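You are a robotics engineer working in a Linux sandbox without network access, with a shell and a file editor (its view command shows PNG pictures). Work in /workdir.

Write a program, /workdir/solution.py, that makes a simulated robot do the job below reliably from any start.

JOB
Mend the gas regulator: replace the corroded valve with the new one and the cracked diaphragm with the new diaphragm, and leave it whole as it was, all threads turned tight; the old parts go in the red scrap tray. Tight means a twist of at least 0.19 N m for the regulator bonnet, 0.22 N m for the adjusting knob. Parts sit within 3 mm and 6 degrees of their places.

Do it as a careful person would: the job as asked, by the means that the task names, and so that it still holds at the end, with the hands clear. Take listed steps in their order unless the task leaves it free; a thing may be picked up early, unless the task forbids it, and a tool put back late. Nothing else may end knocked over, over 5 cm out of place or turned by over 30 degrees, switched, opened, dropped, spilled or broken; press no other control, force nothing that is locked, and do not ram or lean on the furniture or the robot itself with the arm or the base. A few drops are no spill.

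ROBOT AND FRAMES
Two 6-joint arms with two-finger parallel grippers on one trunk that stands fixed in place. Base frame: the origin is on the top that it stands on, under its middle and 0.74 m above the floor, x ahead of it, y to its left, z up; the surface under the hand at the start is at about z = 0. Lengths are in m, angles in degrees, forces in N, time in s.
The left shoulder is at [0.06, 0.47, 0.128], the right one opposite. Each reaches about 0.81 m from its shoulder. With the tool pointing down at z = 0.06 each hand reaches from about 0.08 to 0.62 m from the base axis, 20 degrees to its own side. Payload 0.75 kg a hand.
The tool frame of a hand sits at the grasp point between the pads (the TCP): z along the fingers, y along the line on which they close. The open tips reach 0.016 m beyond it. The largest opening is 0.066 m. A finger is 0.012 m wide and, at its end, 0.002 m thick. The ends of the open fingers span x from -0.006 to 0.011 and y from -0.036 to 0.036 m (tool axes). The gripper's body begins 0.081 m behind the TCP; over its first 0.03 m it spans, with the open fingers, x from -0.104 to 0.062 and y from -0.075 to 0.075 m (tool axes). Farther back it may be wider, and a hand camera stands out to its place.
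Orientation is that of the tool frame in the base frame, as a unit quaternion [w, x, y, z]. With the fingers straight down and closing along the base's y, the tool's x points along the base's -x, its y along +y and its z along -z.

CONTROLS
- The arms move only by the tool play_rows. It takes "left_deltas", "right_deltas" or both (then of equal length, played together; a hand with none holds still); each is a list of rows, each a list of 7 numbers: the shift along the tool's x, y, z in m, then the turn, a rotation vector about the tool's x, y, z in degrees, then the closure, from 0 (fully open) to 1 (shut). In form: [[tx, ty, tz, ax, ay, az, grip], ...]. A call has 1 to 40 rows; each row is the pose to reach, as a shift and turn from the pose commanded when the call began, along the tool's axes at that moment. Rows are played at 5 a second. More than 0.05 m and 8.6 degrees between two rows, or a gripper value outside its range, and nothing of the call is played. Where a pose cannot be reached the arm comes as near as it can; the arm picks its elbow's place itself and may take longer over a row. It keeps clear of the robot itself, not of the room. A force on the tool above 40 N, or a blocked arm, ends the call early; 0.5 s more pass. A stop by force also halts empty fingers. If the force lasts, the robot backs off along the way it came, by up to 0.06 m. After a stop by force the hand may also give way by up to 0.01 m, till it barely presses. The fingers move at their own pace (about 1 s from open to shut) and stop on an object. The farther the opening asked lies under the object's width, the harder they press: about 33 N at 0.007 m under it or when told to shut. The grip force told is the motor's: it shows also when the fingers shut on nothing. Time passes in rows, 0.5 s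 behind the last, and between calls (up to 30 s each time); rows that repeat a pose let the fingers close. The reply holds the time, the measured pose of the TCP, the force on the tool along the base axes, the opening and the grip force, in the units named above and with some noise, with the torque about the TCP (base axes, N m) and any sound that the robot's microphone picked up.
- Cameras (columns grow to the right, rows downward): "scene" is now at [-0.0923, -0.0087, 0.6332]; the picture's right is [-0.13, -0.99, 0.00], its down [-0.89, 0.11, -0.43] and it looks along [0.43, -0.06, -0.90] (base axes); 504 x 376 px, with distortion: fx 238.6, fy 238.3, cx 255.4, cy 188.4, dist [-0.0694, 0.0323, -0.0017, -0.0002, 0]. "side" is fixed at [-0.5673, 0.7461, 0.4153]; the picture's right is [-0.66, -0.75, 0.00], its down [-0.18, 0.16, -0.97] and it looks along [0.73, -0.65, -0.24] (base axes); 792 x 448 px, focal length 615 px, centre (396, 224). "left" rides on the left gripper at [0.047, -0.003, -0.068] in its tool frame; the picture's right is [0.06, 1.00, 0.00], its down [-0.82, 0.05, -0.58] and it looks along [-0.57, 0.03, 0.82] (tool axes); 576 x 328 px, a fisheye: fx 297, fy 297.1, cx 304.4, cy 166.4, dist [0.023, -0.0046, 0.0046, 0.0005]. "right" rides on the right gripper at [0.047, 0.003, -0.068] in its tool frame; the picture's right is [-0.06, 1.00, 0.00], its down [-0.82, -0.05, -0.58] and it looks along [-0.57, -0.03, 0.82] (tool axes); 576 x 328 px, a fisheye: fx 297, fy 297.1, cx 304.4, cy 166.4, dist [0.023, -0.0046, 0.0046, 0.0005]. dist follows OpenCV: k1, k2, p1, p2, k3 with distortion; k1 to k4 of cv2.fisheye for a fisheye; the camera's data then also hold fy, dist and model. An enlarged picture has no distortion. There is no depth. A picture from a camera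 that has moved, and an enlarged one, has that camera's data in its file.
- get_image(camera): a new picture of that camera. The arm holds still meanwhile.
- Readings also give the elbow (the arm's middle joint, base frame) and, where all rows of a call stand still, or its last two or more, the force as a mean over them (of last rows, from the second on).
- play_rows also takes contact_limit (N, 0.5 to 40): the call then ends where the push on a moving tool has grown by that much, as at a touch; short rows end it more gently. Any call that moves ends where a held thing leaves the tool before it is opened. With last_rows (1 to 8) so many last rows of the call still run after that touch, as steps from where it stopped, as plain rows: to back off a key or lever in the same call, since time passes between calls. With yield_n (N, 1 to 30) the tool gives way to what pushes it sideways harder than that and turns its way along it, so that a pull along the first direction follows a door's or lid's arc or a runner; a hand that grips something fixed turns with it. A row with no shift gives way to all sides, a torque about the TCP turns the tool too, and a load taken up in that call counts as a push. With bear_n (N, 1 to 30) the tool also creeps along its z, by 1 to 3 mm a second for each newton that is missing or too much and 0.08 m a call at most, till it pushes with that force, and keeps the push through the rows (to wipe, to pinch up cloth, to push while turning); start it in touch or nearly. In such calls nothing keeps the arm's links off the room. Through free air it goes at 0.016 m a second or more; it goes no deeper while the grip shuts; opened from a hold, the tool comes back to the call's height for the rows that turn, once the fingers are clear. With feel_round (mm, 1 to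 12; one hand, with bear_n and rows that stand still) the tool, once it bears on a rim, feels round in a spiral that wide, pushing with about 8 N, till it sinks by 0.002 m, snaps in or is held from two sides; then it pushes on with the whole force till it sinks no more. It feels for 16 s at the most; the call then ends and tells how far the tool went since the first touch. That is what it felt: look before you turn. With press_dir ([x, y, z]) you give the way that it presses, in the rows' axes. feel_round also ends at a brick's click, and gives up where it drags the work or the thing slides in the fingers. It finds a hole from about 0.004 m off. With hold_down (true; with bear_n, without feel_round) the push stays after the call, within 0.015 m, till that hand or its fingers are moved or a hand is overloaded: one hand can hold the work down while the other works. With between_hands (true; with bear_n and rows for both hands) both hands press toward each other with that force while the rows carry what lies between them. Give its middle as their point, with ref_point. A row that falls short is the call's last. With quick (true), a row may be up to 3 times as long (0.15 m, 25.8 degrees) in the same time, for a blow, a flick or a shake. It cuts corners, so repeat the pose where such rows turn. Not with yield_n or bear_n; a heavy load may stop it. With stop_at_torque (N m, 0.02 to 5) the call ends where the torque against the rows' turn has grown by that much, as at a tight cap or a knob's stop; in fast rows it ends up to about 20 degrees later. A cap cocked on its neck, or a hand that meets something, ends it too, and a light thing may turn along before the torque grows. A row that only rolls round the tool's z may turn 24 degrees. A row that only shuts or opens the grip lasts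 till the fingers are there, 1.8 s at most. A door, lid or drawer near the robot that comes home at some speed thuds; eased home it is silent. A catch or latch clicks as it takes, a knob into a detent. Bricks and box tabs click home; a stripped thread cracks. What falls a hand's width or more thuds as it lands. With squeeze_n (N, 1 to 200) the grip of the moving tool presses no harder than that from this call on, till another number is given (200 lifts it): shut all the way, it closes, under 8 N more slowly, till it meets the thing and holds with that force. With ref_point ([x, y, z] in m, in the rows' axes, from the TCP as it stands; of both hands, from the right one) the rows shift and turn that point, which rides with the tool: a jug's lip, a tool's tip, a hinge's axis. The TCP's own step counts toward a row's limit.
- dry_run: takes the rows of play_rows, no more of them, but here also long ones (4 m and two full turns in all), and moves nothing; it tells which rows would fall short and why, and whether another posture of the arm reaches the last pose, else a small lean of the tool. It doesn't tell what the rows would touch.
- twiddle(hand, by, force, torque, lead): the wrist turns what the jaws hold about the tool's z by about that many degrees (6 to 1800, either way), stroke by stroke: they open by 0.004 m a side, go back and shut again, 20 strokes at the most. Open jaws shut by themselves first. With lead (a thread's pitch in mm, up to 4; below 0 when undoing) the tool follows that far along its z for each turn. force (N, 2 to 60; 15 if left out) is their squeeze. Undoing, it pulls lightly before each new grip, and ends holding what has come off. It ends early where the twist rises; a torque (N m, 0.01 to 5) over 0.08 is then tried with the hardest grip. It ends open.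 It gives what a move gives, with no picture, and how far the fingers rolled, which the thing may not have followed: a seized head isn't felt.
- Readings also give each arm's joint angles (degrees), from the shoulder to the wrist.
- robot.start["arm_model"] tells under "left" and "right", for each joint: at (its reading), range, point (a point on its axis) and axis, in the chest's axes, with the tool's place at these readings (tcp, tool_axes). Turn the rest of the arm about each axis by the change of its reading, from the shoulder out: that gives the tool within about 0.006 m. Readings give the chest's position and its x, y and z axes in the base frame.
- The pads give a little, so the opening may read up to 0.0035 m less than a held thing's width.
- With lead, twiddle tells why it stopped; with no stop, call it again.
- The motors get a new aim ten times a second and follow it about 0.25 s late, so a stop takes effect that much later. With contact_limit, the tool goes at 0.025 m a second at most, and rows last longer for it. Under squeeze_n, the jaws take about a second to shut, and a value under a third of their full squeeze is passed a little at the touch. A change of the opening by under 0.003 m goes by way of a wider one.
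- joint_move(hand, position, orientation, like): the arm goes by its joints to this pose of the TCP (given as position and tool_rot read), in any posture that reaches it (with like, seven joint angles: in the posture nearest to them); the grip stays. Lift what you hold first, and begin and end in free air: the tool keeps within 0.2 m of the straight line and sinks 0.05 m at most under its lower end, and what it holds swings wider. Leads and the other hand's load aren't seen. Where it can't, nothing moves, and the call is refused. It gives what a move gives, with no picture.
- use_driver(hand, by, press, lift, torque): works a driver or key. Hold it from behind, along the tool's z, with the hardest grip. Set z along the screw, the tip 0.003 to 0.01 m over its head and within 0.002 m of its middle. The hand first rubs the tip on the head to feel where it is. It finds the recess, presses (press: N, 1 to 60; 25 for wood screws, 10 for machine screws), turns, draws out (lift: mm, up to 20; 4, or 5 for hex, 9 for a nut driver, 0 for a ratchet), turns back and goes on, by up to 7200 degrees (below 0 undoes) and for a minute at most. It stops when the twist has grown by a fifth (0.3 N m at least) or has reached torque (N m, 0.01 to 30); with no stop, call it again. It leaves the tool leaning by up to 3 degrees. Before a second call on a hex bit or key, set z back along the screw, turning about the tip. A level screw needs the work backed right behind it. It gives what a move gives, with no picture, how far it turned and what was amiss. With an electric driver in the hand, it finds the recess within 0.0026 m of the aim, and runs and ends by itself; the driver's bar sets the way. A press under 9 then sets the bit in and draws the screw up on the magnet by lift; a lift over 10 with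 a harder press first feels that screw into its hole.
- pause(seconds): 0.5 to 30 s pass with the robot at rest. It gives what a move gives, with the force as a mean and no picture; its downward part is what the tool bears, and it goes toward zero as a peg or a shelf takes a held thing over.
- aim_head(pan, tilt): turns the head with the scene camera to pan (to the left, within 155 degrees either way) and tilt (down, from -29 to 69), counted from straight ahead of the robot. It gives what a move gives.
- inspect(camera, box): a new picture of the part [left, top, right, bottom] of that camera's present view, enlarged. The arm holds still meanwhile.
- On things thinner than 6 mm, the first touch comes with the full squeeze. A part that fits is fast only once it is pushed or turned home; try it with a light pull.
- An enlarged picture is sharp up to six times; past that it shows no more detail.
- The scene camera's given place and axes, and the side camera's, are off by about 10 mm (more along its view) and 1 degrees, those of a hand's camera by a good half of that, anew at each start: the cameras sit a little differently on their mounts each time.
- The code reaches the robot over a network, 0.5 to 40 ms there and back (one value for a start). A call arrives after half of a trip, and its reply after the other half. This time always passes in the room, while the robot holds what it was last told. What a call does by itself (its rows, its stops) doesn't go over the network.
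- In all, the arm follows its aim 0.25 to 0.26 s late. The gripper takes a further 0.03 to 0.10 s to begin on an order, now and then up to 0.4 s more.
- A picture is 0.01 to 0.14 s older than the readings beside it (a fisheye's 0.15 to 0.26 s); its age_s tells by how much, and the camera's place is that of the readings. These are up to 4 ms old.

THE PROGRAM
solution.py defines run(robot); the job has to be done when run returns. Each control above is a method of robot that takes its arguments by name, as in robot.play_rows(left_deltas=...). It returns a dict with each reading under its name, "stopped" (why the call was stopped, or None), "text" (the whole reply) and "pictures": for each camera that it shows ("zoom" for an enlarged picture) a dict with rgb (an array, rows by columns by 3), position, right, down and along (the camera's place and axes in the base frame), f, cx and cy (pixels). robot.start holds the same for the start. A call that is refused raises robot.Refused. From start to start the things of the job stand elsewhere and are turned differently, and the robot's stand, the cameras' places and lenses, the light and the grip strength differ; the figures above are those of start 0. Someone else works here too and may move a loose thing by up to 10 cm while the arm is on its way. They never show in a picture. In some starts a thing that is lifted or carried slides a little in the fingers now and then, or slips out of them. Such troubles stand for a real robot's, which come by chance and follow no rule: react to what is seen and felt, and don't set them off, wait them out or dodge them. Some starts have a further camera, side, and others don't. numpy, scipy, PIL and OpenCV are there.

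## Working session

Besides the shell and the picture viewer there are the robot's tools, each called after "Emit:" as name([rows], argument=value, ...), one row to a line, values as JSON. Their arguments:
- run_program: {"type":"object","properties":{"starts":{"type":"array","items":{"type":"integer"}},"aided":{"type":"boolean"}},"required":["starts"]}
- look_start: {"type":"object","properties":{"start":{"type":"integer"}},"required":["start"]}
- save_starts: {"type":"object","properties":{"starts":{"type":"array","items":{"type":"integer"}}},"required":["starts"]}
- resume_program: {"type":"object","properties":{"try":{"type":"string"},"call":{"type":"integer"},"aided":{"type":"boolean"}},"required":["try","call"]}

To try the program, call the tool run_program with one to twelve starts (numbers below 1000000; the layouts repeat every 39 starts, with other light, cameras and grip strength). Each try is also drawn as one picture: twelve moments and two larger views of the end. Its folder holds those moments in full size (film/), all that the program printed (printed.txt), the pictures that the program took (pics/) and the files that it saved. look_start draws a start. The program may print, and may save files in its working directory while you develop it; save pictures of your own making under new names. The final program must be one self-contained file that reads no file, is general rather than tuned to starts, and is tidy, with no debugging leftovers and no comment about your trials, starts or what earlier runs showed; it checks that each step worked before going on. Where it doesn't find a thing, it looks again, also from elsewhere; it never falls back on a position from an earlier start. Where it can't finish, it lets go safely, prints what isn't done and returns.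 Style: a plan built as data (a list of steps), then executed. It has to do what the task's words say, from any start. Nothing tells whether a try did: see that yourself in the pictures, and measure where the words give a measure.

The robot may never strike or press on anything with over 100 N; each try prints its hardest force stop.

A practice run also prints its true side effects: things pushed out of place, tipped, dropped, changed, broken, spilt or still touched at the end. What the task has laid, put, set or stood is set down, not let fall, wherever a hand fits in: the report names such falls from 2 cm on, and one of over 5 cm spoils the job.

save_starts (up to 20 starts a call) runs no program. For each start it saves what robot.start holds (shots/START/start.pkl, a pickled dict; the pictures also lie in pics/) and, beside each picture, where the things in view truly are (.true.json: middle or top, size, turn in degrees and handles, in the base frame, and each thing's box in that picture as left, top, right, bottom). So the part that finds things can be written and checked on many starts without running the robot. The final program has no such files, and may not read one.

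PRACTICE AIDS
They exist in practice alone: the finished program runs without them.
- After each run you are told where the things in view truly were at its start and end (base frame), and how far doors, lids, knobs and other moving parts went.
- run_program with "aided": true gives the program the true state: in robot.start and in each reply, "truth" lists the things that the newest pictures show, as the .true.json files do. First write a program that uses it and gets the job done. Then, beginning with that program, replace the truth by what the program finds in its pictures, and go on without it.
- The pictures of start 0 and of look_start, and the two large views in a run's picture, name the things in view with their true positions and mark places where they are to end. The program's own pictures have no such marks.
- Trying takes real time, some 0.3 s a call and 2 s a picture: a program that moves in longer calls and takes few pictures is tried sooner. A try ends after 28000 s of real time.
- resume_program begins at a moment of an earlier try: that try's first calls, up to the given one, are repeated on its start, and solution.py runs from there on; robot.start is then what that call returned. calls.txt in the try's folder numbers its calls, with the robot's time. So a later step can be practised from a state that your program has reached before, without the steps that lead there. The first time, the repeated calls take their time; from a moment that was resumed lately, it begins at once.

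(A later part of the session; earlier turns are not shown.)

```bash
cd /workdir && cat src/c_shapes.py src/d_sight.py src/e_calibration.py
```

```text
# ---------------------------------------------------------------- shapes

NO_EDGES = np.zeros((0, 3)), np.zeros((0, 3))


def straight_edges(ends, spacing):
    """Points along straight lines, and the lines' directions there."""
    points, tangents = [NO_EDGES[0]], [NO_EDGES[1]]
    for a, b in ends:
        count = int(norm(b - a) / spacing + 0.5)
        points.append(a + (np.arange(count)[:, None] + 0.5) / max(count, 1) * (b - a))
        tangents.append(np.tile(unit(b - a), (count, 1)))
    return np.vstack(points), np.vstack(tangents)


class Lathe:
    """A body of revolution. Its outline runs from the foot outward and up: (radius, height) in mm."""

    CELL = 0.1 * MM

    def __init__(self, outline, dull=(), spacing=1.2):
        self.outline = np.array(outline) * MM
        self.dull, self.spacing = dull, spacing * MM
        self.radius, self.height = self.outline.max(0)
        sides = np.roll(self.outline, -1, 0) - self.outline
        self.normals = unit(sides[:, ::-1] * [1, -1])
        both_halves = np.zeros((int(self.height / self.CELL) + 22, 2 * int(self.radius / self.CELL) + 23), np.uint8)
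        middle = both_halves.shape[1] // 2
        for mirror in (1, -1):
            corners = self.outline * [mirror, 1] / self.CELL + [middle, 10]
            cv2.fillPoly(both_halves, [np.round(corners).astype(np.int32)], 1)
        depth = (cv2.distanceTransform(1 - both_halves, cv2.DIST_L2, 5) - cv2.distanceTransform(both_halves, cv2.DIST_L2, 5))
        self.field = depth[:, middle:] * self.CELL
        self.rims, self.middle = circles(self.outline, 12), self.height / 2 * UP

    def distance(self, points):
        cell = np.stack([points[..., 2] / self.CELL + 10, np.hypot(points[..., 0], points[..., 1]) / self.CELL], -1)
        near = np.clip(np.round(cell), 0, np.array(self.field.shape) - 1).astype(int)
        beyond = np.linalg.norm(cell - near, axis=-1) * self.CELL
        return self.field[near[..., 0], near[..., 1]] + np.where(beyond > self.CELL, beyond, 0)

    def edges(self, eye):
        """Rims and silhouette lines that face the eye."""
        found, lines = [], []
        for k, (r, z) in enumerate(self.outline):
            if k in self.dull:
                continue
            count = int(2 * math.pi * r / self.spacing)
            a = np.arange(count) * 2 * math.pi / max(count, 1)
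            outward = np.c_[np.cos(a), np.sin(a), np.zeros(count)]
            facing = np.max([nr * (outward @ eye - r) + nz * (eye[2] - z) for nr, nz in self.normals[[k - 1, k]]], 0) > 0
            found.append((r * outward[facing] + z * UP, np.cross(UP, outward[facing])))
        for (r, z), (r2, z2), (nr, nz) in zip(self.outline, np.roll(self.outline, -1, 0), self.normals):
            cosine = (r - nz * (eye[2] - z) / nr) / max(norm(eye[:2]), 1e-9) if nr > 0.1 else 1
            if abs(cosine) < 1:
                for outward in (toward(heading(eye) + s * math.degrees(math.acos(cosine))) for s in (1, -1)):
                    lines.append((r * outward + z * UP, r2 * outward + z2 * UP))
        found.append(straight_edges(lines, self.spacing))
        return tuple(np.vstack(column) for column in zip(*found))


class Box:
    """A block between two corners in mm; with a spacing, the rim of its top counts as edges."""

    def __init__(self, low, high, spacing=None):
        self.low, self.high, self.spacing = np.array(low) * MM, np.array(high) * MM, spacing

    def distance(self, points):
        beyond = np.maximum(self.low - points, points - self.high)
        return np.linalg.norm(np.maximum(beyond, 0), axis=-1) + np.minimum(beyond.max(-1), 0)

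    def edges(self, eye):
        if self.spacing is None:
            return NO_EDGES
        (x0, y0, _), (x1, y1, z) = self.low, self.high
        corners = np.array([[x0, y0, z], [x1, y0, z], [x1, y1, z], [x0, y1, z]])
        return straight_edges(zip(corners, np.roll(corners, 1, 0)), self.spacing * MM)


class Group:
    """Shapes at fixed poses to each other."""

    def __init__(self, members):
        self.members = [member if isinstance(member, tuple) else (member, Pose([0, 0, 0])) for member in members]

    def distance(self, points):
        return np.min([shape.distance(pose.into(points)) for shape, pose in self.members], 0)

    def edges(self, eye):
        found = [(pose, *shape.edges(pose.into(eye))) for shape, pose in self.members]
        return (np.vstack([pose.out(points) for pose, points, _ in found]),
                np.vstack([tangents @ pose.axes.T for pose, _, tangents in found]))


class Fingers:
    """The two tapering fingers at an opening, in the tool's frame."""

    FRONT, BACK, INSIDE, OUTSIDE = (8.65 * MM, 0.2), (-1.35 * MM, -0.39), (0.0, 0.115), (1.45 * MM, 0.447)

    def __init__(self, width):
        self.width = width

    def corner(self, face, flank, up, side):
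        return np.array([face[0] + face[1] * up, side * (self.width / 2 + flank[0] + flank[1] * up), TIP - up])

    def distance(self, points):
        x, y, up = points[..., 0], np.abs(points[..., 1]) - self.width / 2, TIP - points[..., 2]
        front, back, inside, outside = (a + b * up for a, b in (self.FRONT, self.BACK, self.INSIDE, self.OUTSIDE))
        front = np.where(up > 0.055, 0.03, front)
        return np.max([x - front, back - x, inside - y, y - np.minimum(outside, 0.029), -up, up - 0.075], 0)

    def edges(self, eye):
        lines = []
        for side in (1, -1):
            lines += [[self.corner(face, flank, up, side) for up in (0.0, 0.03)]
                      for face, flank in ((self.FRONT, self.OUTSIDE), (self.BACK, self.INSIDE))]
            lines.append([self.corner(face, self.INSIDE, 0.0, side) for face in (self.FRONT, self.BACK)])
        return straight_edges(lines, 0.5 * MM)

# ---------------------------------------------------------------- pictures

# Tints are log(red / green), log(blue / green) and log(green), each less the table's: their mean and their spread.
COLOURS = {
    "plate": ((-0.37, 0.04, -0.15), (0.09, 0.06, 0.5)),
    "tray": ((0.58, 0.05, -0.65), (0.15, 0.07, 0.6)),
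    "board": ((-0.03, -0.18, 0.3), (0.07, 0.06, 0.4)),
    "paper": ((-0.17, 0.07, 0.35), (0.08, 0.09, 0.45)),
    "brass": ((0.05, -0.62, -0.2), (0.16, 0.21, 0.8)),
    "orange": ((0.62, -0.15, -0.35), (0.2, 0.11, 0.7)),
    "red": ((0.8, 0.02, -0.8), (0.3, 0.12, 0.8)),
    "green": ((-0.5, -0.03, -0.1), (0.13, 0.12, 0.8)),
    "blue": ((-0.45, 0.65, -0.6), (0.22, 0.22, 0.8)),
    "white": ((-0.23, 0.09, 0.65), (0.07, 0.07, 0.35)),
    "steel": ((-0.22, 0.14, 0.35), (0.08, 0.07, 0.55)),
    "grey": ((-0.19, 0.06, -0.25), (0.07, 0.07, 0.4)),
    "black": ((-0.18, 0.13, -1.35), (0.14, 0.15, 0.6)),
}


class Picture:
    """An enlarged picture, which has no distortion, with the pose of its camera and the table's tint in that camera."""

    def __init__(self, zoom, camera, screens=(), table=0.0):
        self.zoom, self.rgb = zoom, zoom["rgb"]
        self.f, self.centre = zoom["f"], np.array([zoom["cx"], zoom["cy"]]) - 0.5
        self.size = np.array(self.rgb.shape[1::-1])
        self.camera, self.screens, self.table = camera, list(screens), table

    def project(self, points):
        local = self.camera.into(points)
        return local[..., :2] / np.maximum(local[..., 2:], 1e-4) * self.f + self.centre

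    def rays(self, pixels):
        flat = (np.asarray(pixels) - self.centre) / self.f
        return unit(np.concatenate([flat, np.ones_like(flat[..., :1])], -1)) @ self.camera.axes.T

    def on_plane(self, pixels, point, normal=UP):
        rays = self.rays(pixels)
        return self.camera.origin + rays * ((point - self.camera.origin) @ normal / (rays @ normal))[..., None]

    def scale(self, point):
        """Pixels a metre at a point."""
        return self.f / max(self.camera.into(point)[2], 0.01)

    def sample(self, layer, points, outside=0.0):
        """What a map of the picture holds where points appear."""
        pixels = np.round(np.clip(self.project(points), -1, self.size)).astype(int) + 1
        border = [(1, 1), (1, 1)] + [(0, 0)] * (layer.ndim - 2)
        return np.pad(layer, border, constant_values=outside)[pixels[..., 1], pixels[..., 0]]

    @cached_property
    def tints(self):
        red, green, blue = np.moveaxis(np.log(cv2.GaussianBlur(self.rgb.astype(np.float32), (0, 0), 0.8) + 3), -1, 0)
        return np.dstack([red - green, blue - green, green])

    def likeness(self, colour):
        mean, spread = COLOURS[colour]
        return np.exp(-0.5 * np.sum(((self.tints - self.table - mean) / spread) ** 2, -1)).astype(np.float32)

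    def slopes_at(self, blur):
        smooth = cv2.GaussianBlur(np.sqrt(self.rgb * np.float32(128)), (0, 0), blur)
        return [cv2.Sobel(smooth, cv2.CV_32F, *order, scale=1 / 8) for order in ((1, 0), (0, 1))]

    @cached_property
    def slopes(self):
        return self.slopes_at(1.0)

    @cached_property
    def edge_maps(self):
        """For twelve directions, at half size, how clearly an edge of that direction runs near each pixel."""
        gx, gy = (slope[::2, ::2] for slope in self.slopes_at(1.4))
        across = [np.linalg.norm(gx * math.cos(a) + gy * math.sin(a), axis=2) for a in np.arange(12) * math.pi / 12]
        clear = [np.maximum(across[k] - 2 * across[k - 6] - 0.4, 0) for k in range(12)]
        return [cv2.GaussianBlur(c / (c + 2), (0, 0), 1.0) for c in clear]

    def shows(self, points, own=None, others=()):
        """Which points lie in the picture with nothing between them and the camera."""
        pixels = self.project(points)
        seen = np.all((pixels > 3) & (pixels < self.size - 4), 1)
        near = np.r_[0.4 * 1.25 ** np.arange(9), np.arange(3, 40, 1.5), np.arange(40, 100, 3)] * MM
        path = points[seen, None] + unit(self.camera.origin - points[seen])[:, None] * near[:, None]
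        screens = [(*screen, 1 * MM) for screen in self.screens] + [(*other, -0.3 * MM) for other in others]
        clear = np.ones(len(path), bool)
        for shape, pose, margin in screens + ([(*own, -0.2 * MM)] if own else []):
            clear[clear] = shape.distance(pose.into(path[clear])).min(1) > margin
        seen[seen] = clear
        return seen

    def outline(self, shape, pose, others=()):
        """The visible edges of a shape: points and tangents in the shape's frame."""
        points, tangents = shape.edges(pose.into(self.camera.origin))
        seen = self.shows(pose.out(points), (shape, pose), others)
        seen &= np.abs(np.sum(unit(points - pose.into(self.camera.origin)) * tangents, 1)) < 0.97
        return points[seen], tangents[seen]

    def trace(self, points, tangents):
        """Pixels of edge points, and the edges' normals in the picture."""
        pixels = self.project(points)
        along = unit(self.project(points + 1e-4 * tangents) - pixels)
        return pixels, along[:, ::-1] * [1, -1]

    def nearest_edges(self, pixels, normals, reach):
        """For each pixel, the offset along its normal to the best edge within reach, and how clear that edge is."""
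        steps = np.arange(-math.ceil(reach) - 1, math.ceil(reach) + 2)
        spots = (pixels[:, None] + normals[:, None] * steps[:, None]).astype(np.float32)
        gx, gy = (cv2.remap(slope, spots[..., 0], spots[..., 1], cv2.INTER_LINEAR) for slope in self.slopes)
        nx, ny = normals[:, None, :1], normals[:, None, 1:]
        across, along = np.linalg.norm(gx * nx + gy * ny, axis=2), np.linalg.norm(gx * ny - gy * nx, axis=2)
        before, here, after = across[:, :-2], across[:, 1:-1], across[:, 2:]
        clear = np.maximum(here - 2 * along[:, 1:-1] - 0.4, 0) * ((here >= before) & (here > after))
        clear = clear / (clear + 1.5)
        offsets = steps[1:-1] + np.clip((after - before) / np.maximum(4 * here - 2 * before - 2 * after, 1e-6), -0.5, 0.5)
        best = np.arange(len(pixels)), np.argmax(clear * np.exp(-2 * (offsets / reach) ** 2), 1)
        return offsets[best], clear[best]


# ---------------------------------------------------------------- fitting shapes to pictures

@dataclass
class Guess:
    """A pose and how unsure it is: standard deviations of shifts (mm) and turns (degrees) about a point."""
    pose: Pose
    about: np.ndarray
    doubt: tuple
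    frame: np.ndarray = None


@dataclass
class Fit:
    pose: Pose
    score: float = 0.0
    count: int = 0


def refine(shape, guess, pictures, others=(), start=None, reaches=(9, 7, 5, 4, 3, 3, 2.5, 2.5)):
    """Moves a shape until its edges lie on those in the pictures."""
    pose, pivot = start or guess.pose, guess.pose.into(guess.about)
    frame = np.eye(3) if guess.frame is None else guess.frame
    prior = np.kron(np.eye(2), frame.T) / (np.array(guess.doubt) * np.repeat([MM, math.pi / 180], 3))[:, None]
    for count, reach in enumerate(reaches):
        if count % 4 == 0:
            outlines = [picture.outline(shape, pose, others) for picture in pictures]
        about = pose.out(pivot)
        rows = [prior]
        misses = [prior @ np.r_[guess.about - about, np.radians(turn_of(guess.pose.axes @ pose.axes.T))]]
        hits = [np.zeros(0)]
        for picture, (points, tangents) in zip(pictures, outlines):
            if len(points):
                points = pose.out(points)
                pixels, normals = picture.trace(points, tangents @ pose.axes.T)
                offsets, clear = picture.nearest_edges(pixels, normals, reach)
                slant = np.sum(normals * (pixels - picture.centre), 1) / picture.f
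                pull = np.c_[normals, -slant] @ picture.camera.axes.T * picture.f / picture.camera.into(points)[:, 2:]
                weight = np.sqrt(clear) / (1 + (2.5 * offsets / reach) ** 2) / (0.6 * reach)
                rows.append(np.c_[pull, np.cross(points - about, pull)] * weight[:, None])
                misses.append(offsets * weight)
                hits.append(clear * np.exp(-(offsets / 1.5) ** 2))
        step = np.linalg.lstsq(np.vstack(rows), np.concatenate(misses), rcond=None)[0]
        pose = pose.turned(turn(np.degrees(step[3:])), about).shifted(step[:3])
    hits = np.concatenate(hits)
    return Fit(pose, hits.sum() / (len(hits) + 15), len(hits))


def sweep(shape, guess, picture, radius, normal, others=()):
    """The best few poses, and their scores, that lie within a radius of a guess in a plane."""
    points, tangents = picture.outline(shape, guess.pose, others)
    if len(points) < 15:
        return []
    pixels, normals = picture.trace(guess.pose.out(points), tangents @ guess.pose.axes.T)
    reach = int(min(radius * picture.scale(guess.about) / 2, 110)) + 1
    maps = np.pad(picture.edge_maps, ((0, 0), (reach, reach + 1), (reach, reach + 1)))
    directions = np.round(np.arctan2(normals[:, 1], normals[:, 0]) * 12 / math.pi).astype(int) % 12
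    total = np.zeros((2 * reach + 1, 2 * reach + 1), np.float32)
    for k, (u, v) in zip(directions, np.round(pixels / 2).astype(int)):
        total += maps[k, v:v + 2 * reach + 1, u:u + 2 * reach + 1]
    peaks = np.argwhere(total == ndimage.maximum_filter(total, 5))
    found = []
    for v, u in sorted(peaks, key=lambda peak: -total[tuple(peak)])[:3]:
        spot = picture.on_plane(picture.project(guess.about) + 2.0 * (np.array([u, v]) - reach), guess.about, normal)
        found.append((total[v, u] / (len(points) + 15), guess, spot - guess.about))
    return found


def search(shape, guesses, picture, radius, others=(), level=True, keep=5):
    """Fits, the best first, near any of the guesses: along the table, or else across the line of sight."""
    found = []
    for guess in guesses:
        found += sweep(shape, guess, picture, radius, UP if level else unit(guess.about - picture.camera.origin), others)
    fits = []
    for _, guess, shift in sorted(found, key=lambda item: -item[0])[:keep]:
        fits.append(refine(shape, replace(guess, pose=guess.pose.shifted(shift), about=guess.about + shift), [picture], others))
    return sorted(fits, key=lambda fit: -fit.score)


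# ---------------------------------------------------------------- self-calibration

TABLE = (0.0, 0.48), (-0.45, 0.45)


def top_view(picture, cell, area=TABLE, height=0.0):
    """The picture redrawn on a level grid (rows along x, columns along y), the grid, and where it is well seen."""
    grid = np.stack(np.meshgrid(*(np.arange(*span, cell) for span in area), [height], indexing="ij"), -1)[:, :, 0]
    pixels = picture.project(grid).astype(np.float32)
    steep = unit(picture.camera.origin - grid)[..., 2] > 0.5
    seen = steep & np.all((pixels > 2) & (pixels < picture.size - 3), -1)
    return cv2.remap(picture.rgb, pixels[..., 0], pixels[..., 1], cv2.INTER_CUBIC), grid, seen


def grain_marks(picture):
    """Marks in the table's grain: their places, their rays in the camera's frame and their descriptions."""
    rgb, grid, seen = top_view(picture, 1 * MM)
    red, green, blue = np.moveaxis(cv2.GaussianBlur(rgb, (0, 0), 2).astype(np.float32) + 1, -1, 0)
    wood = seen & (red > 45) & (red > 1.08 * green) & (red < 2 * green) & (blue > 0.55 * green)
    grey = cv2.cvtColor(rgb, cv2.COLOR_RGB2GRAY).astype(np.float32) + 4
    grain = np.clip(128 + 500 * np.log(cv2.GaussianBlur(grey, (0, 0), 0.8) / cv2.GaussianBlur(grey, (0, 0), 10)), 0, 255)
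    grain, mask = grain.astype(np.uint8), cv2.erode(wood.astype(np.uint8), np.ones((13, 13)))
    sift = cv2.SIFT_create(contrastThreshold=0.02, edgeThreshold=14)
    marks = {mark.pt: mark for mark in sift.detect(grain, mask) if mark.size > 2.2}
    marks = sorted(marks.values(), key=lambda mark: -mark.response)[:1200]
    if len(marks) < 20:
        return None
    for mark in marks:
        mark.angle = 0
    marks, descriptions = sift.compute(grain, marks)
    places = grid[0, 0] + np.array([(mark.pt[1] - 0.25, mark.pt[0] - 0.25, 0) for mark in marks]) * MM
    return places[:, :2].astype(np.float32), unit(picture.camera.into(places)), np.sqrt(descriptions / descriptions.sum(1)[:, None])


def shared_marks(first, second):
    """The rays, in both cameras, of the marks that two pictures share."""
    likeness = np.where(cdist(first[0], second[0]) < 0.09, first[2] @ second[2].T, 0)
    partner = likeness.argmax(1)
    runner_up, best = np.partition(likeness, -2, 1)[:, -2:].T
    chosen = np.flatnonzero((1 - best < 0.7 * (1 - runner_up)) & (best > 0.85))
    if len(chosen) >= 12:
        agree = cv2.findHomography(first[0][chosen] / MM, second[0][partner[chosen]] / MM, cv2.RANSAC, 1.5)[1]
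        chosen = chosen[agree.ravel() > 0]
    if len(chosen) < 12:
        return None
    chosen = chosen[::1 + len(chosen) // 80]
    return first[1][chosen], second[1][partner[chosen]]


def find_fingertips(pictures, arm):
    """The point between the open fingertips in the camera's frame, or None. Blending the pictures blurs all else."""
    blend = np.mean([picture.rgb for picture in pictures], 0).astype(np.float32)
    picture = Picture({**pictures[0].zoom, "rgb": blend}, arm.nominal_mount)
    tips, sight = TIP * UP, unit(TIP * UP - arm.nominal_mount.origin)
    guesses = [Guess(Pose(depth * sight), tips + depth * sight, (5, 5, 5, 1, 1, 1)) for depth in np.arange(-16, 16.1, 1) * MM]
    fits = search(Fingers(OPENING), guesses, picture, 0.02, level=False, keep=10)
    return picture.camera.into(fits[0].pose.out(tips)) if fits and fits[0].score > 0.6 else None


def calibrate(arms, views, fingertips):
    """Finds the arms' errors and the scene camera's, so that all views agree on the grain of the table.

    A view is a picture with its arm and joint readings, or with None twice for the scene camera.
    Returns the scene camera's correction and how many marks fit in each view."""
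    marks = [grain_marks(picture) for picture, _, _ in views]
    pairs = [(i, j, shared_marks(marks[i], marks[j])) for i, j in combinations(range(len(views)), 2)
             if marks[i] and marks[j] and (views[i][1] or views[j][1])]
    pairs = [pair for pair in pairs if pair[2]]
    if not pairs:
        raise Failed("the cameras do not recognise the table")
    owners = np.concatenate([np.tile([i, j], (len(rays[0]), 1)) for i, j, rays in pairs])
    rays = np.concatenate([np.stack(rays, 1) for _, _, rays in pairs])
    spread = np.r_[ERROR_SPREAD, ERROR_SPREAD, [15 * MM] * 3, [1.5] * 3]

    def misses(x):
        errors = x * spread
        for arm, own in zip(arms, errors[:26].reshape(2, 13)):
            arm.set_errors(own)
        scene = Pose(errors[26:29], turn(errors[29:]))
        cameras = [arm.tool_at(q).carry(arm.mount) if arm else picture.camera.carry(scene) for picture, arm, q in views]
        origins, axes = np.array([c.origin for c in cameras])[owners], np.array([c.axes for c in cameras])[owners]
        sights = np.einsum("nkij,nkj->nki", axes, rays)
        lengths = -origins[..., 2] / sights[..., 2]
        places = origins + sights * lengths[..., None]
        apart = (places[:, 0] - places[:, 1])[:, :2] / (0.0017 * lengths.mean(1, keepdims=True))
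        tips = [(arm.mount.out(seen) - TIP * UP) / (0.03 * MM) for arm, seen in fingertips]
        return np.concatenate([apart.ravel(), *tips, 2 * x]), scene

    x, count = np.zeros(len(spread)), 2 * len(rays)
    for tolerance in (60, 15, 4, 1.5, 1):
        weights = np.ones(len(misses(x)[0]))
        weights[:count] = 1 / np.hypot(1, np.linalg.norm(misses(x)[0][:count].reshape(-1, 2), axis=1) / tolerance).repeat(2) ** 2
        x = least_squares(lambda x: weights * misses(x)[0], x, method="lm", max_nfev=4 * len(x)).x
    left, scene = misses(x)
    fitting = np.linalg.norm(left[:count].reshape(-1, 2), axis=1) < 2
    return scene, np.bincount(owners[fitting].ravel(), minlength=len(views))
```

```bash
cd /workdir && cat src/f_things.py src/g_bench.py src/h_eyes.py
```

```text
# ---------------------------------------------------------------- the things of the job (mm)

VALVE = Lathe([(0, 0), (6, 0), (7, 1), (7, 8.9), (7.3, 9.4), (7, 10), (7, 21), (6, 22), (3.95, 22), (0, 22)], (4,), 0.6)
DIAPHRAGM = Lathe([(0, 14), (8, 14), (8, 0), (23, 0), (23, 2.8), (11.2, 2.8), (11.2, 17.6), (9.85, 19), (0, 19)])
RING = Lathe([(17.4, 0), (22, 0), (23, 1), (23, 11), (22, 12), (17.4, 12)])
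SPRING = Lathe([(14, 0), (16.1, 2.1), (16.1, 36), (14, 38), (12.1, 36), (12.1, 2.1)], (0, 3))
BUTTON = Lathe([(0, 0), (10, 0), (11, 1), (11, 6), (16, 6), (16, 13.45), (14.5, 15), (0, 15)])
BONNET = Lathe([(0, 58), (18, 58), (18, 25), (26.5, 22), (26.5, 0), (30, 0), (30, 25.1), (22.2, 31.2), (22, 63.2), (16.6, 69.3),
                (9, 69.3), (9, 74.7), (17.4, 77.5), (17.4, 88.5), (15.6, 90.5), (0, 90.5)], (1, 2, 3), 1.5)
HOUSING = Lathe([(0, 14), (20, 14), (20, 32.4), (34, 32.4), (34, 56), (32, 58), (26.2, 58), (26.2, 70), (25.2, 72), (24.1, 72),
                 (23.6, 66), (8, 66), (8, 58), (0, 58)], (1, 2, 12), 1.5)
GAUGE = Lathe([(0, 35), (25, 35), (25, 55.3), (21.6, 55), (0, 55)], (1,), 3)
BODY = Group([HOUSING, (GAUGE, Pose([0.0427, 0.0545, 0])), (GAUGE, Pose([-0.0427, 0.0545, 0])),
              Box((-95, -65, 0), (95, 75, 14), 5), Box((-93, -14, 32), (-30, 14, 60)), Box((30, -10, 36), (61, 10, 56)),
              Box((-35, 24, 38), (35, 42, 52))])
BOARD = Box((-100, -130, 0), (100, 130, 9), 5)
TRAY = Group([Box((-75, -60, 0), (75, 60, 0.5), 4), Box((-71.5, -56.5, 0), (71.5, 56.5, 4), 8),
              *(Box((x, -60, 0), (x + 3, 60, 27), 4) for x in (-75, 72)),
              *(Box((-75, y, 0), (75, y + 3, 27), 4) for y in (-60, 57))])
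LEAFLET_SLOPE = Pose([0, 0, 0], turn([63, 0, 0]))
LEAFLET = Group([(Box((-210, 0, -80), (210, 297, 0), 8), LEAFLET_SLOPE)])
ROBOT_STAND = Group([Box((-50, -50, 0), (50, 50, 55)), Box((-40, -40, 0), (40, 40, 110)),
                     (Box((-20, -20, 0), (20, 20, 600)), Pose([0, 0, 0.1], turn([0, -14, 0]))),
                     *(Box((-150, y - 110, 0), (170, y + 110, 40)) for y in (470, -470)),
                     *(Box((-10, y - 70, 0), (130, y + 70, 160)) for y in (470, -470))])


@dataclass(eq=False)
class Fixture:
    """A large thing, first spotted as a rectangle of one colour: its half sides, and its pose on the thing."""
    name: str
    shape: object
    colour: str
    half_sides: tuple
    face: Pose
    pose: Pose = None


@dataclass(eq=False)
class Part:
    """A part of the regulator. Its pose is that of its foot; it has none while it is held or lost."""
    name: str
    shape: Lathe
    seat: float             # height of its foot in the regulator
    grip: tuple             # height on it and width at which it is pinched while it stands
    fallen_grip: tuple      # the same while it does not
    rests: tuple            # the tilts at which it can lie, but for standing
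    paint: list             # colours, the main one first, each with circles (radius, height) that show it
    thread: float = 0.0     # how much higher it sits before it is screwed down
    sharpness: float = 1.0  # how well its edges show
    pose: Pose = None

    @property
    def centre(self):
        return self.pose.out(self.shape.middle)

    def floor(self, pose):
        """The height of its lowest point at a pose."""
        return pose.out(self.shape.rims)[:, 2].min()

    @property
    def pinch(self):
        """Where the fingertips meet it, how wide it is there, and how much deeper they go."""
        height, width = np.array(self.grip if self.pose.tilt < 30 else self.fallen_grip) * MM
        return self.pose.out(height * UP), width, 0.0 if self.pose.tilt < 30 else width / 10


def fixtures():
    return [Fixture("regulator", BODY, "plate", (95, 70), Pose([0, 0.005, 0.014])),
            Fixture("tray", TRAY, "tray", (75, 60), Pose([0, 0, 0.018])),
            Fixture("board", BOARD, "board", (100, 130), Pose([0, 0, 0.009])),
            Fixture("leaflet", LEAFLET, "paper", (210, 148), LEAFLET_SLOPE.carry(Pose([0, 0.148, 0])))]


def parts():
    valve, stem = (VALVE, 58, (14.5, 14), (12, 14), (90, 180)), [(7, 4), (7, 13), (7, 18), (5, 22), (5, 0)]
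    diaphragm, disc = (DIAPHRAGM, 66, (9, 22.4), (1.4, 46), (129, 180)), [(16, 2.8), (20, 2.8), (14, 0), (19, 0)]
    return [Part("corroded valve", *valve, [("green", stem)]),
            Part("new valve", *valve, [("brass", stem), ("black", [(2, 22)]), ("brass", [(2, 0)])]),
            Part("cracked diaphragm", *diaphragm, [("grey", disc)]),
            Part("new diaphragm", *diaphragm, [("orange", disc)]),
            Part("ring", RING, 69, (5.5, 46), (6, 46), (90,), [("white", [(19.7, 12), (19.7, 0), (23, 6)])]),
            Part("spring", SPRING, 69, (25, 32), (19, 32), (90,), [("blue", [(14, 0), (16.1, 10), (16.1, 19), (16.1, 28), (14, 38)])]),
            Part("button", BUTTON, 101, (8.5, 32), (10, 32), (52, 180), [("steel", [(5, 15), (11, 15), (4, 0), (8, 0), (16, 10)])]),
            Part("bonnet", BONNET, 59, (50, 43.4), (45, 43.4), (98, 180), [("red", [(30, 12), (26, 28.2), (22.1, 45), (28, 0)])],
                 thread=4.5, sharpness=0.7)]


# ---------------------------------------------------------------- what is known of the bench

class Bench:
    def __init__(self):
        self.regulator, self.tray, self.board, self.leaflet = self.fixtures = fixtures()
        self.parts = {part.name: part for part in parts()}

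    def solids(self, without=None, near=None):
        """Shapes and poses of the things whose places are known."""
        things = [thing for thing in (*self.fixtures, *self.parts.values()) if thing.pose and thing is not without]
        return [(thing.shape, thing.pose) for thing in things if near is None or norm((thing.pose.origin - near)[:2]) < 0.17]

    def gap(self, points, without=None):
        """Distance to the nearest thing but the table."""
        solids = self.solids(without) + [(ROBOT_STAND, Pose([0, 0, 0]))]
        return np.min([shape.distance(pose.into(points)) for shape, pose in solids], 0)

    def distance(self, points, without=None):
        return np.minimum(self.gap(points, without), points[..., 2])

    def first_hit(self, picture, pixel, without):
        """Where the sight through a pixel meets the table or a known thing."""
        ray, eye = picture.rays(pixel), picture.camera.origin
        path = eye + ray * ((np.arange(min(0.16, eye[2] - 0.03), -0.002, -0.001) - eye[2]) / min(ray[2], -0.05))[:, None]
        return path[np.argmax(self.distance(path, without) <= 0.5 * MM)]

    def top_under(self, part, place):
        """Height of the highest thing within a part's width of a place."""
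        column = place + circles([(r, z) for r in np.linspace(0, part.shape.radius + 2 * MM, 8)
                                  for z in np.arange(0, 0.15, 0.001) - place[2]], 6)
        return column[self.distance(column, part) <= 0.5 * MM, 2].max()

    def seat(self, part):
        return self.regulator.pose.carry(Pose(part.seat * MM * UP))

    def seated(self, part, pose, slack=1.0):
        miss = self.seat(part).into(pose.origin)
        rise = miss[2] - np.clip(miss[2], 0, part.thread * MM)
        return norm(miss[:2]) < 2 * MM * slack and abs(rise) < 1.8 * MM * slack and pose.tilt < 4 * slack

    def in_cup(self, point):
        return norm(self.regulator.pose.into(point)[:2]) < 0.024

    def move(self, fixture, pose):
        """Takes a newly measured pose of a fixture, and with it of the parts on it."""
        for part in self.parts.values():
            if fixture.pose and part.pose and np.all(np.abs(fixture.pose.into(part.centre)[:2]) < np.array(fixture.half_sides) * MM):
                part.pose = pose.carry(fixture.pose.relate(part.pose))
        fixture.pose = pose

    def lies(self, part, goal):
        """Whether a part is in its seat, in the tray, or aside on the table."""
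        if goal == "seat":
            return self.seated(part, part.pose)
        if goal == "tray":
            return bool(np.all(np.abs(self.tray.pose.into(part.pose.out(part.shape.rims))) < [0.074, 0.059, 0.04]))
        return part.floor(part.pose) < 0.018

    def places(self, part, goal):
        """Where a part's foot may be set, each place with a cost."""
        if goal == "seat":
            return [(0.0, self.seat(part).origin + part.thread * MM * UP)]
        if goal == "tray":
            x, y = np.array([0.064, 0.045]) - max(part.shape.radius, 0.02)
            spots = self.tray.pose.out(lattice(np.linspace(-x, x, 9), np.linspace(-y, y, 3), [4 * MM]))
            gaps, least = np.full(len(spots), 1.0), 3 * MM
        else:
            spots = lattice(np.arange(0.08, 0.44, 0.015), np.arange(-0.35, 0.36, 0.015), [0.0])
            gaps, least = self.gap(spots + 4 * MM * UP, part) - part.shape.radius, 0.015
        for other in self.parts.values():
            if other.pose and other is not part:
                apart = np.linalg.norm((spots - other.centre)[:, :2], axis=1) - other.shape.radius - part.shape.radius
                gaps = np.minimum(gaps, apart - other.shape.height / 4)
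        costs = 3 * np.maximum(1 - gaps / 0.035, 0) + 6 * np.linalg.norm(spots - self.regulator.pose.origin, axis=1)
        return [(cost, spot) for cost, spot, gap in zip(costs, spots, gaps) if gap > least]


# ---------------------------------------------------------------- finding things in pictures

FISHEYE_F, FISHEYE_CENTRE, FISHEYE_SIZE = 297, np.array([304.4, 166.4]), (576, 328)
WIDE_BOX = (90, 0, 520, 328)
GLIMPSED, RECOGNISED, CLEAR = 0.18, 0.36, 0.5       # scores of fits
TILES = lattice([0.13, 0.38], [-0.27, 0.0, 0.27], [0.0])


class Eyes:
    """The cameras. None stands for the scene camera, an arm for the camera on its hand."""

    def __init__(self, robot):
        self.robot, self.lens = robot, robot.start["pictures"]["scene"]
        self.scene = Pose(self.lens["position"], np.c_[self.lens["right"], self.lens["down"], self.lens["along"]])
        self.tables = {}

    def take(self, arm, box):
        reply = self.robot.inspect(camera=arm.hand if arm else "scene", box=[int(side) for side in box])
        screens = [(Fingers(arm.width), arm.tool)] if arm else []
        return Picture(reply["pictures"]["zoom"], arm.camera if arm else self.scene, screens, self.tables.get(arm, 0.0))

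    def glance(self, arm, point, size):
        """An enlarged picture that spans about a size round a point."""
        sight = (arm.camera if arm else self.scene).into(point)
        if arm:
            middle = FISHEYE_CENTRE + FISHEYE_F * math.atan2(norm(sight[:2]), sight[2]) * unit(sight[:2])
            half, whole = np.full(2, FISHEYE_F * math.atan(size / 2 / norm(sight))), FISHEYE_SIZE
        else:
            middle = sight[:2] / sight[2] * self.lens["f"] + [self.lens["cx"], self.lens["cy"]]
            half, whole = np.array([0.5, 0.39]) * size * self.lens["f"] / sight[2], self.lens["rgb"].shape[1::-1]
        middle = np.clip(middle, 0, whole)
        return self.take(arm, np.r_[np.maximum(middle - half, 0), np.minimum(middle + half, whole)])

    def tiles(self):
        return [self.glance(None, point, 0.38) for point in TILES]

    def learn_table(self, arm, pictures):
        table = lattice(np.arange(0.05, 0.45, 0.01), np.arange(-0.4, 0.4, 0.01), [0.0])
        tints = np.vstack([picture.sample(picture.tints, table, np.nan) for picture in pictures])
        wood = tints[(tints[:, 0] > 0.08) & (tints[:, 0] < 0.5) & (tints[:, 2] > 4)]
        self.tables[arm] = np.median(wood, 0)


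def spot_fixture(fixture, picture):
    """The pose at which a fixture's rectangle has most of its colour just inside and least just outside."""
    likeness = cv2.GaussianBlur(picture.likeness(fixture.colour), (0, 0), 1.5)
    along = np.linspace(-0.9, 0.9, 7)
    border = np.vstack([lattice([-1, 1], along, [0]), lattice(along, [-1, 1], [0])])
    inner, outer = (fixture.face.out(border * (np.r_[fixture.half_sides, 0] + grown) * MM) for grown in (-10, 10))
    places = lattice(np.arange(0.05, 0.62, 0.01), np.arange(-0.45, 0.45, 0.01), [0.0])
    found = []
    for yaw in range(-180, 0, 6):
        axes = turn([0, 0, yaw])
        inside, outside = (picture.sample(likeness, places[:, None] + rim @ axes.T, np.nan) for rim in (inner, outer))
        scores = np.nansum(inside - outside, 1) / (4 + np.isfinite(inside - outside).sum(1))
        found.append(Fit(Pose(places[np.argmax(scores)], axes), scores.max()))
    return max(found, key=lambda fit: fit.score)


def fit_fixture(fixture, picture, near, radius, yaws=(0,), others=()):
    foot, facing = at(near.origin, 0), heading(near.axes[:, 0])
    guesses = [Guess(Pose(foot, turn([0, 0, facing + yaw])), foot + 0.03 * UP, (9, 9, 0.7, 0.1, 0.1, 3)) for yaw in yaws]
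    fits = search(fixture.shape, guesses, picture, radius, others)
    return fits[0] if fits else Fit(near)


def spot_part(part, picture, bench):
    """Places where a patch of a part's colour and size stands out, each with how clearly it does."""
    likeness = picture.likeness(part.paint[0][0])
    scale = picture.scale(picture.on_plane(picture.size / 2, 0.01 * UP))
    blur = 0.7 * part.shape.radius * scale
    patches = cv2.GaussianBlur(likeness, (0, 0), blur) - cv2.GaussianBlur(likeness, (0, 0), 2.5 * blur)
    peaks = np.argwhere((patches == ndimage.maximum_filter(patches, int(4 * blur))) & (patches > 0.04))
    found = []
    for v, u in sorted(peaks, key=lambda peak: -patches[tuple(peak)])[:12]:
        hit = bench.first_hit(picture, np.array([u, v]), part)
        if TABLE[0][0] - 0.05 < hit[0] < bench.leaflet.pose.origin[0] + 0.1 and abs(hit[1]) < TABLE[1][1]:
            spot = picture.on_plane(np.array([u, v]), hit + min(part.shape.radius, part.shape.height / 2) * UP)
            found.append((patches[v, u] * (1 if hit[2] < 0.012 else 0.3), spot, hit[2]))
    return found


def painted(part, pose, picture, others):
    """The share of a part's visible surface that has its colour, for the colour that fits worst."""
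    shares = []
    for colour, rims in part.paint:
        points = circles(np.array(rims) * MM, 12)
        facing = part.shape.distance(points + 1.5 * MM * unit(pose.into(picture.camera.origin) - points)) > 0.4 * MM
        points = pose.out(points[facing])
        points = points[picture.shows(points, (part.shape, pose), others)]
        if len(points) >= 5:
            shares.append(np.mean(picture.sample(picture.likeness(colour), points) > 0.08))
    return min(shares, default=0.5)


def recognise(part, picture, poses, radius, others, tool=None):
    """The best fit of a part, lying or in a tool's fingers, near any of some poses. Edges and colours count."""
    doubt, frame = ((4, 1.5, 4, 4, 12, 4), tool.axes) if tool else ((5, 5, 2, 8, 8, 8), None)

    def best(poses, radius, level):
        guesses = [Guess(pose, pose.out(part.shape.middle), doubt, frame) for pose in poses]
        fits = search(part.shape, guesses, picture, radius, others, level, keep=min(4 + len(poses) // 2, 14))
        for fit in fits:
            fit.score *= (1 if tool else min(2 * painted(part, fit.pose, picture, others), 1)) / part.sharpness
        return max(fits, key=lambda fit: fit.score, default=Fit(None))

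    found = best(poses, radius, not tool)
    for _ in range(2):
        if not GLIMPSED < found.score < CLEAR:
            break
        centre = found.pose.out(part.shape.middle)
        sight = unit(centre - picture.camera.origin)
        nearby = [found.pose.turned(turn(picture.camera.axes @ tilt), centre).shifted(depth * MM * sight)
                  for tilt in ([0, 0, 0], [7, 0, 0], [-7, 0, 0], [0, 7, 0], [0, -7, 0]) for depth in (-5, 0, 5)]
        found, before = max(found, best(nearby, 0.004, False), key=lambda fit: fit.score), found
        if found.score < before.score + 0.02:
            break
    return found


def resting_poses(part, centre, floor):
    """The ways in which a part may lie, or lean on something, round a point."""
    turns = [(0, 0)] + [(yaw, 14) for yaw in range(0, 360, 45)]
    for tilt in part.rests:
        turns += [(0, 180)] if tilt == 180 else [(yaw, tilt) for yaw in range(0, 360, 15)]
    poses = []
    for yaw, tilt in turns:
        axes = turn([0, 0, yaw]) @ turn([0, tilt, 0])
        poses.append(Pose(at(centre - axes @ part.shape.middle, floor - (part.shape.rims @ axes[2]).min()), axes))
    return poses
```

```bash
cd /workdir && cat src/i_planner.py src/k_plan.py
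```

```text
# ---------------------------------------------------------------- choosing grips and ways

PAD = np.array([3.65 * MM, 0.0, TIP])
FINGER_PLAY = 0.012
HAND_BODY = np.vstack([lattice(*(np.linspace(a, b, 2 + (b - a) // 25) for a, b in zip(*block))) * MM for block in
                       (((-35, -75, -105), (35, 75, -73)), ((35, -20, -92), (62, 20, -70)), ((-117, -25, -139), (-35, 25, -92)))])
FINGER_HEIGHTS = np.array([0, 5, 11, 18, 26, 36, 48, 62]) * MM
DETOUR_COST = 7.0
CLEAR_OF_BONNET = 0.175     # height of fingertips that have lifted the bonnet off, or stand well over it


@dataclass
class Load:
    """A part in a hand: its pose in the tool's frame and the opening at which it is held."""
    arm: Arm
    part: Part
    pose: Pose
    width: float

    @property
    def seen(self):
        return self.arm.tool.carry(self.pose)

    @property
    def slant(self):
        return angle(self.pose.axis, -UP)

    def setting(self, place, yaw, tilt):
        """The pose of the tool that sets the part on a place, with a tilt left to it."""
        righting = turn_of(swing(pointing(0) @ self.pose.axis, UP))
        axes = turn([0, 0, yaw]) @ turn(righting * max(1 - tilt / max(self.slant, 1e-6), 0)) @ pointing(0)
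        held = Pose([0, 0, 0], axes).carry(self.pose)
        return Pose(place - at(held.out(self.part.shape.middle), held.out(self.part.shape.rims)[:, 2].min()), axes)


class Planner:
    def __init__(self, bench, arms):
        self.bench, self.arms = bench, arms
        self.shunned = []

    def nearest(self, point):
        return min(self.arms, key=lambda arm: norm(arm.shoulder - point))

    def room(self, arm, joints, width, load=None):
        """For each posture, how much farther than they must the arm and its load keep from everything."""
        fingers = Fingers(width)
        tips = np.array([fingers.corner(face, flank, up, side) for up in FINGER_HEIGHTS for side in (1, -1)
                         for face in (fingers.FRONT, fingers.BACK) for flank in (fingers.INSIDE, fingers.OUTSIDE)])
        carried = load.pose.out(load.part.shape.rims) if load else np.zeros((0, 3))
        hull = np.vstack([tips, HAND_BODY, carried, np.outer([-0.13, -0.165], UP)])
        needs = np.r_[1.2 * MM + 0.08 * (TIP - tips[:, 2]), [0.008] * len(HAND_BODY), [0.0] * len(carried), [0.05] * 8]
        points = np.array([np.vstack([arm.tool_at(q).out(hull), np.linspace(*arm.links(q)[3][2:4], 6)]) for q in joints])
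        return (self.bench.distance(points) - needs).min(1)

    def route(self, arm, goal, load):
        """The lowest clear way to a posture: up, across and down."""
        def way(corners, step):
            return [q for first, last in zip(corners, corners[1:]) if first is not last for q in arm.arc(first, last, step)]

        start = arm.q
        for height in np.arange(min(arm.tool.origin[2], arm.tool_at(goal).origin[2]), 0.4, 0.015):
            corners = [start, arm.raised(start, height), arm.raised(goal, height), goal]
            joints = [start] + way(corners, 0.012)
            room = self.room(arm, joints, arm.width, load)
            gone = np.r_[0, np.cumsum(np.linalg.norm(np.diff([arm.tool_at(q).origin for q in joints], axis=0), axis=1))]
            if np.all(room > np.minimum(0.012, np.minimum(room[0] + 0.1 * gone, room[-1] + 0.1 * (gone[-1] - gone))) - 2 * MM):
                return way(corners, 0.02 if load else 0.03)
        raise Mishap(f"the {arm.hand} arm has no clear way")

    def best(self, arm, choices, width):
        """The cheapest of choices (cost, pose of the tool, height that it must be able to rise, ...) that is clear."""
        found = []
        for choice in choices:
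            cost, pose, rise = choice[:3]
            low, high = arm.solve(pose), arm.solve(pose.shifted(rise * UP))
            if low is not None and high is not None and np.abs(high - low).max() < 1:
                cost += (arm.strain(low) + arm.strain(high)) / 2 + 0.15 * abs(high[5] - arm.q[5])
                cost += sum(2.0 for bad in self.shunned
                            if norm(bad.origin - pose.origin) < 0.1 and norm(turn_of(bad.axes @ pose.axes.T)) < 40)
                found.append((cost, low, high, choice))
        found, best = sorted(found, key=lambda item: item[0]), (math.inf, None)
        for first in range(0, len(found), 30):
            costs, lows, highs, batch = zip(*found[first:first + 30])
            if costs[0] > best[0]:
                break
            room = np.minimum(self.room(arm, lows, width), self.room(arm, highs, width))
            costs = np.where(room > 0, costs + 1.5 * np.maximum(1 - room / 0.01, 0), math.inf)
            best = min(best, (costs.min(), batch[costs.argmin()]), key=lambda item: item[0])
        return best

    def viewpoint(self, spot, distance):
        """An arm and a pose of its tool from which its camera has a clear sight of a spot."""
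        def choices(arm):
            for yaw in range(0, 360, 30):
                for lean in (-20, 0, 20):
                    axes = pointing(yaw, lean)
                    tool = Pose(spot - axes @ arm.mount.out(distance * UP), axes)
                    sight = np.linspace(spot, tool.out(arm.mount.origin), 20)[3:]
                    yield abs(lean) / 20 + 5 * (self.bench.gap(sight).min() < 0.008), tool, 0.0

        (cost, choice), arm = min(((self.best(arm, choices(arm), OPENING), arm) for arm in self.arms), key=lambda item: item[0][0])
        if choice is None:
            raise Mishap(f"no camera gets near {np.round(spot, 2)}")
        return arm, choice[1]

    def grasp(self, part, goal):
        """An arm, the pose in which it pinches a part so that it can bring it on best, and the height of a look before."""
        point, width, depth = part.pinch
        axes = swing(UP, part.pose.axis) if part.pose.tilt > 5 else np.eye(3)
        top = part.pose.out(part.shape.rims)[:, 2].max()
        rise = max(top - point[2], self.bench.top_under(part, part.centre) - part.pose.origin[2]) + 0.012

        def choices(arm):
            for slant in range(-30, 31, 10) if part.pose.tilt < 30 else range(-175, 180, 5):
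                onward = None
                for yaw in heading(part.pose.axis) + np.arange(0, 360, 15):
                    tool = axes @ pointing(yaw, slant)
                    if tool[2, 2] < -0.57 and abs(tool[2, 1]) < (0.45 if part.pose.tilt < 30 else 0.2):
                        pose = Pose(point - tool @ (PAD - depth * UP), tool)
                        if onward is None:
                            load = Load(arm, part, pose.relate(Pose(part.pose.origin, axes)), width)
                            onward = (float(arm is not self.nearest(point)) if goal == "table"
                                      else min(self.set_down(load, goal)[0], DETOUR_COST + 2))
                        yield abs(slant) / 10 + 4 * abs(tool[2, 1]) + onward, pose, rise

        (cost, choice), arm = min(((self.best(arm, choices(arm), width + FINGER_PLAY), arm) for arm in self.arms),
                                  key=lambda item: item[0][0])
        if choice is None:
            raise Mishap(f"no hand can get at the {part.name}")
        return arm, choice[1], rise

    def set_down(self, load, goal, then="seat"):
        """The cost of setting a load down, and the tool's pose, the height of a look before, the place, yaw and tilt."""
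        arm, part = load.arm, load.part
        if goal == "seat" and load.slant > 32:
            return math.inf, None
        places = self.bench.places(part, goal)
        if goal == "table":
            taker = self.nearest((self.bench.tray if then == "tray" else self.bench.regulator).pose.origin)
            places = [(cost + stretch(taker, place) + stretch(arm, place), place) for cost, place in places]
        places = sorted(places, key=lambda item: item[0])
        places = places[:4] + places[4:120:10] if goal != "seat" else places
        rises = [max(self.bench.top_under(part, place) + 0.008 - place[2], 0 if goal == "seat" else 0.032) for _, place in places]
        tipping = math.degrees(math.atan2(part.shape.outline[part.shape.outline[:, 1] == 0, 0].max(), part.shape.height / 2))
        tilts = [0] if goal == "seat" else [*np.arange(0, tipping - 7, 7), 90, 105, 120, 180]
        for tilt in tilts:
            choices = []
            for (cost, place), rise in zip(places, rises):
                for yaw in range(0, 360, 15 if goal == "seat" else 30):
                    pose = load.setting(place, yaw, tilt)
                    if pose.axis[2] < -0.6:
                        askew = angle(at(pose.carry(load.pose).axis, 0), at(arm.shoulder - place, 0)) / 45 if tilt >= 90 else 0
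                        choices.append((cost + askew, pose, rise, place, yaw, tilt))
            cost, choice = self.best(arm, choices, load.width + FINGER_PLAY)
            if choice:
                return cost, choice[1:]
        return math.inf, None

    def stroke(self, height, width):
        """An arm, a pose of its tool round the regulator's axis, and the longest clear clockwise turn from there."""
        point = self.bench.regulator.pose.out(height * UP)
        arm, strokes = self.nearest(point), []
        for lean in (0, 10, -10, 20, -20, 30, -30):
            run = []
            for yaw in heading(point - arm.shoulder) + np.arange(165, -166, -5):
                pose = Pose(point - pointing(yaw, lean) @ (TIP * UP), pointing(yaw, lean))
                low, high = arm.solve(pose), arm.solve(pose.shifted((CLEAR_OF_BONNET - height) * UP))
                if low is None or high is None or max(arm.strain(low), arm.strain(high)) > 2.3 or self.room(arm, [low], width)[0] < 0:
                    run = []
                    continue
                run.append(pose)
                strokes.append((len(run) * (1 - abs(lean) / 60), run[0], 5.0 * (len(run) - 1)))
        _, pose, span = max(strokes, key=lambda stroke: stroke[0], default=(0, None, 0))
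        if span < 25:
            raise Failed("no hand can turn the bonnet")
        return arm, pose, span


def spun(tool, degrees):
    """A pose of a tool turned round the upright line through its fingertips."""
    return tool.turned(turn([0, 0, degrees]), tool.out(TIP * UP))


def stretch(arm, place):
    """How awkward a place on the table is for an arm."""
    distance = norm((place - arm.shoulder)[:2])
    return max(distance - 0.52, 0.29 - distance, 0) / 0.03


# ---------------------------------------------------------------- the plan

PLAN = [
    ("find the cameras' places and the things", Mechanic.get_bearings),
    ("find the new valve", Mechanic.locate, "new valve"),
    ("find the new diaphragm", Mechanic.locate, "new diaphragm"),
    ("unscrew the bonnet", Mechanic.unscrew),
    ("lay the bonnet aside", Mechanic.bring, "bonnet", "table"),
    ("lay the button aside", Mechanic.bring, "button", "table"),
    ("lay the spring aside", Mechanic.bring, "spring", "table"),
    ("lay the ring aside", Mechanic.bring, "ring", "table"),
    ("scrap the cracked diaphragm", Mechanic.bring, "cracked diaphragm", "tray"),
    ("scrap the corroded valve", Mechanic.bring, "corroded valve", "tray"),
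    ("fit the new valve", Mechanic.bring, "new valve", "seat"),
    ("fit the new diaphragm", Mechanic.bring, "new diaphragm", "seat"),
    ("put the ring back", Mechanic.bring, "ring", "seat"),
    ("put the spring back", Mechanic.bring, "spring", "seat"),
    ("put the button back", Mechanic.bring, "button", "seat"),
    ("put the bonnet back", Mechanic.bring, "bonnet", "seat"),
    ("tighten the bonnet", Mechanic.tighten, "bonnet", 0.45),
    ("tighten the knob", Mechanic.tighten, "knob", 0.42),
    ("see that the cracked diaphragm is in the tray", Mechanic.confirm, "cracked diaphragm", "tray"),
    ("see that the corroded valve is in the tray", Mechanic.confirm, "corroded valve", "tray"),
    ("take the hands away", Mechanic.clear_hands),
]


def run(robot):
    mechanic = Mechanic(robot)
    for done, (_, step, *arguments) in enumerate(PLAN):
        try:
            step(mechanic, *arguments)
        except (Failed, Mishap) as reason:
            print(f"Stopped: {reason}. Not done: {', '.join(title for title, *_ in PLAN[done:])}.")
            with suppress(Failed):
                mechanic.clear_hands()
            return
```

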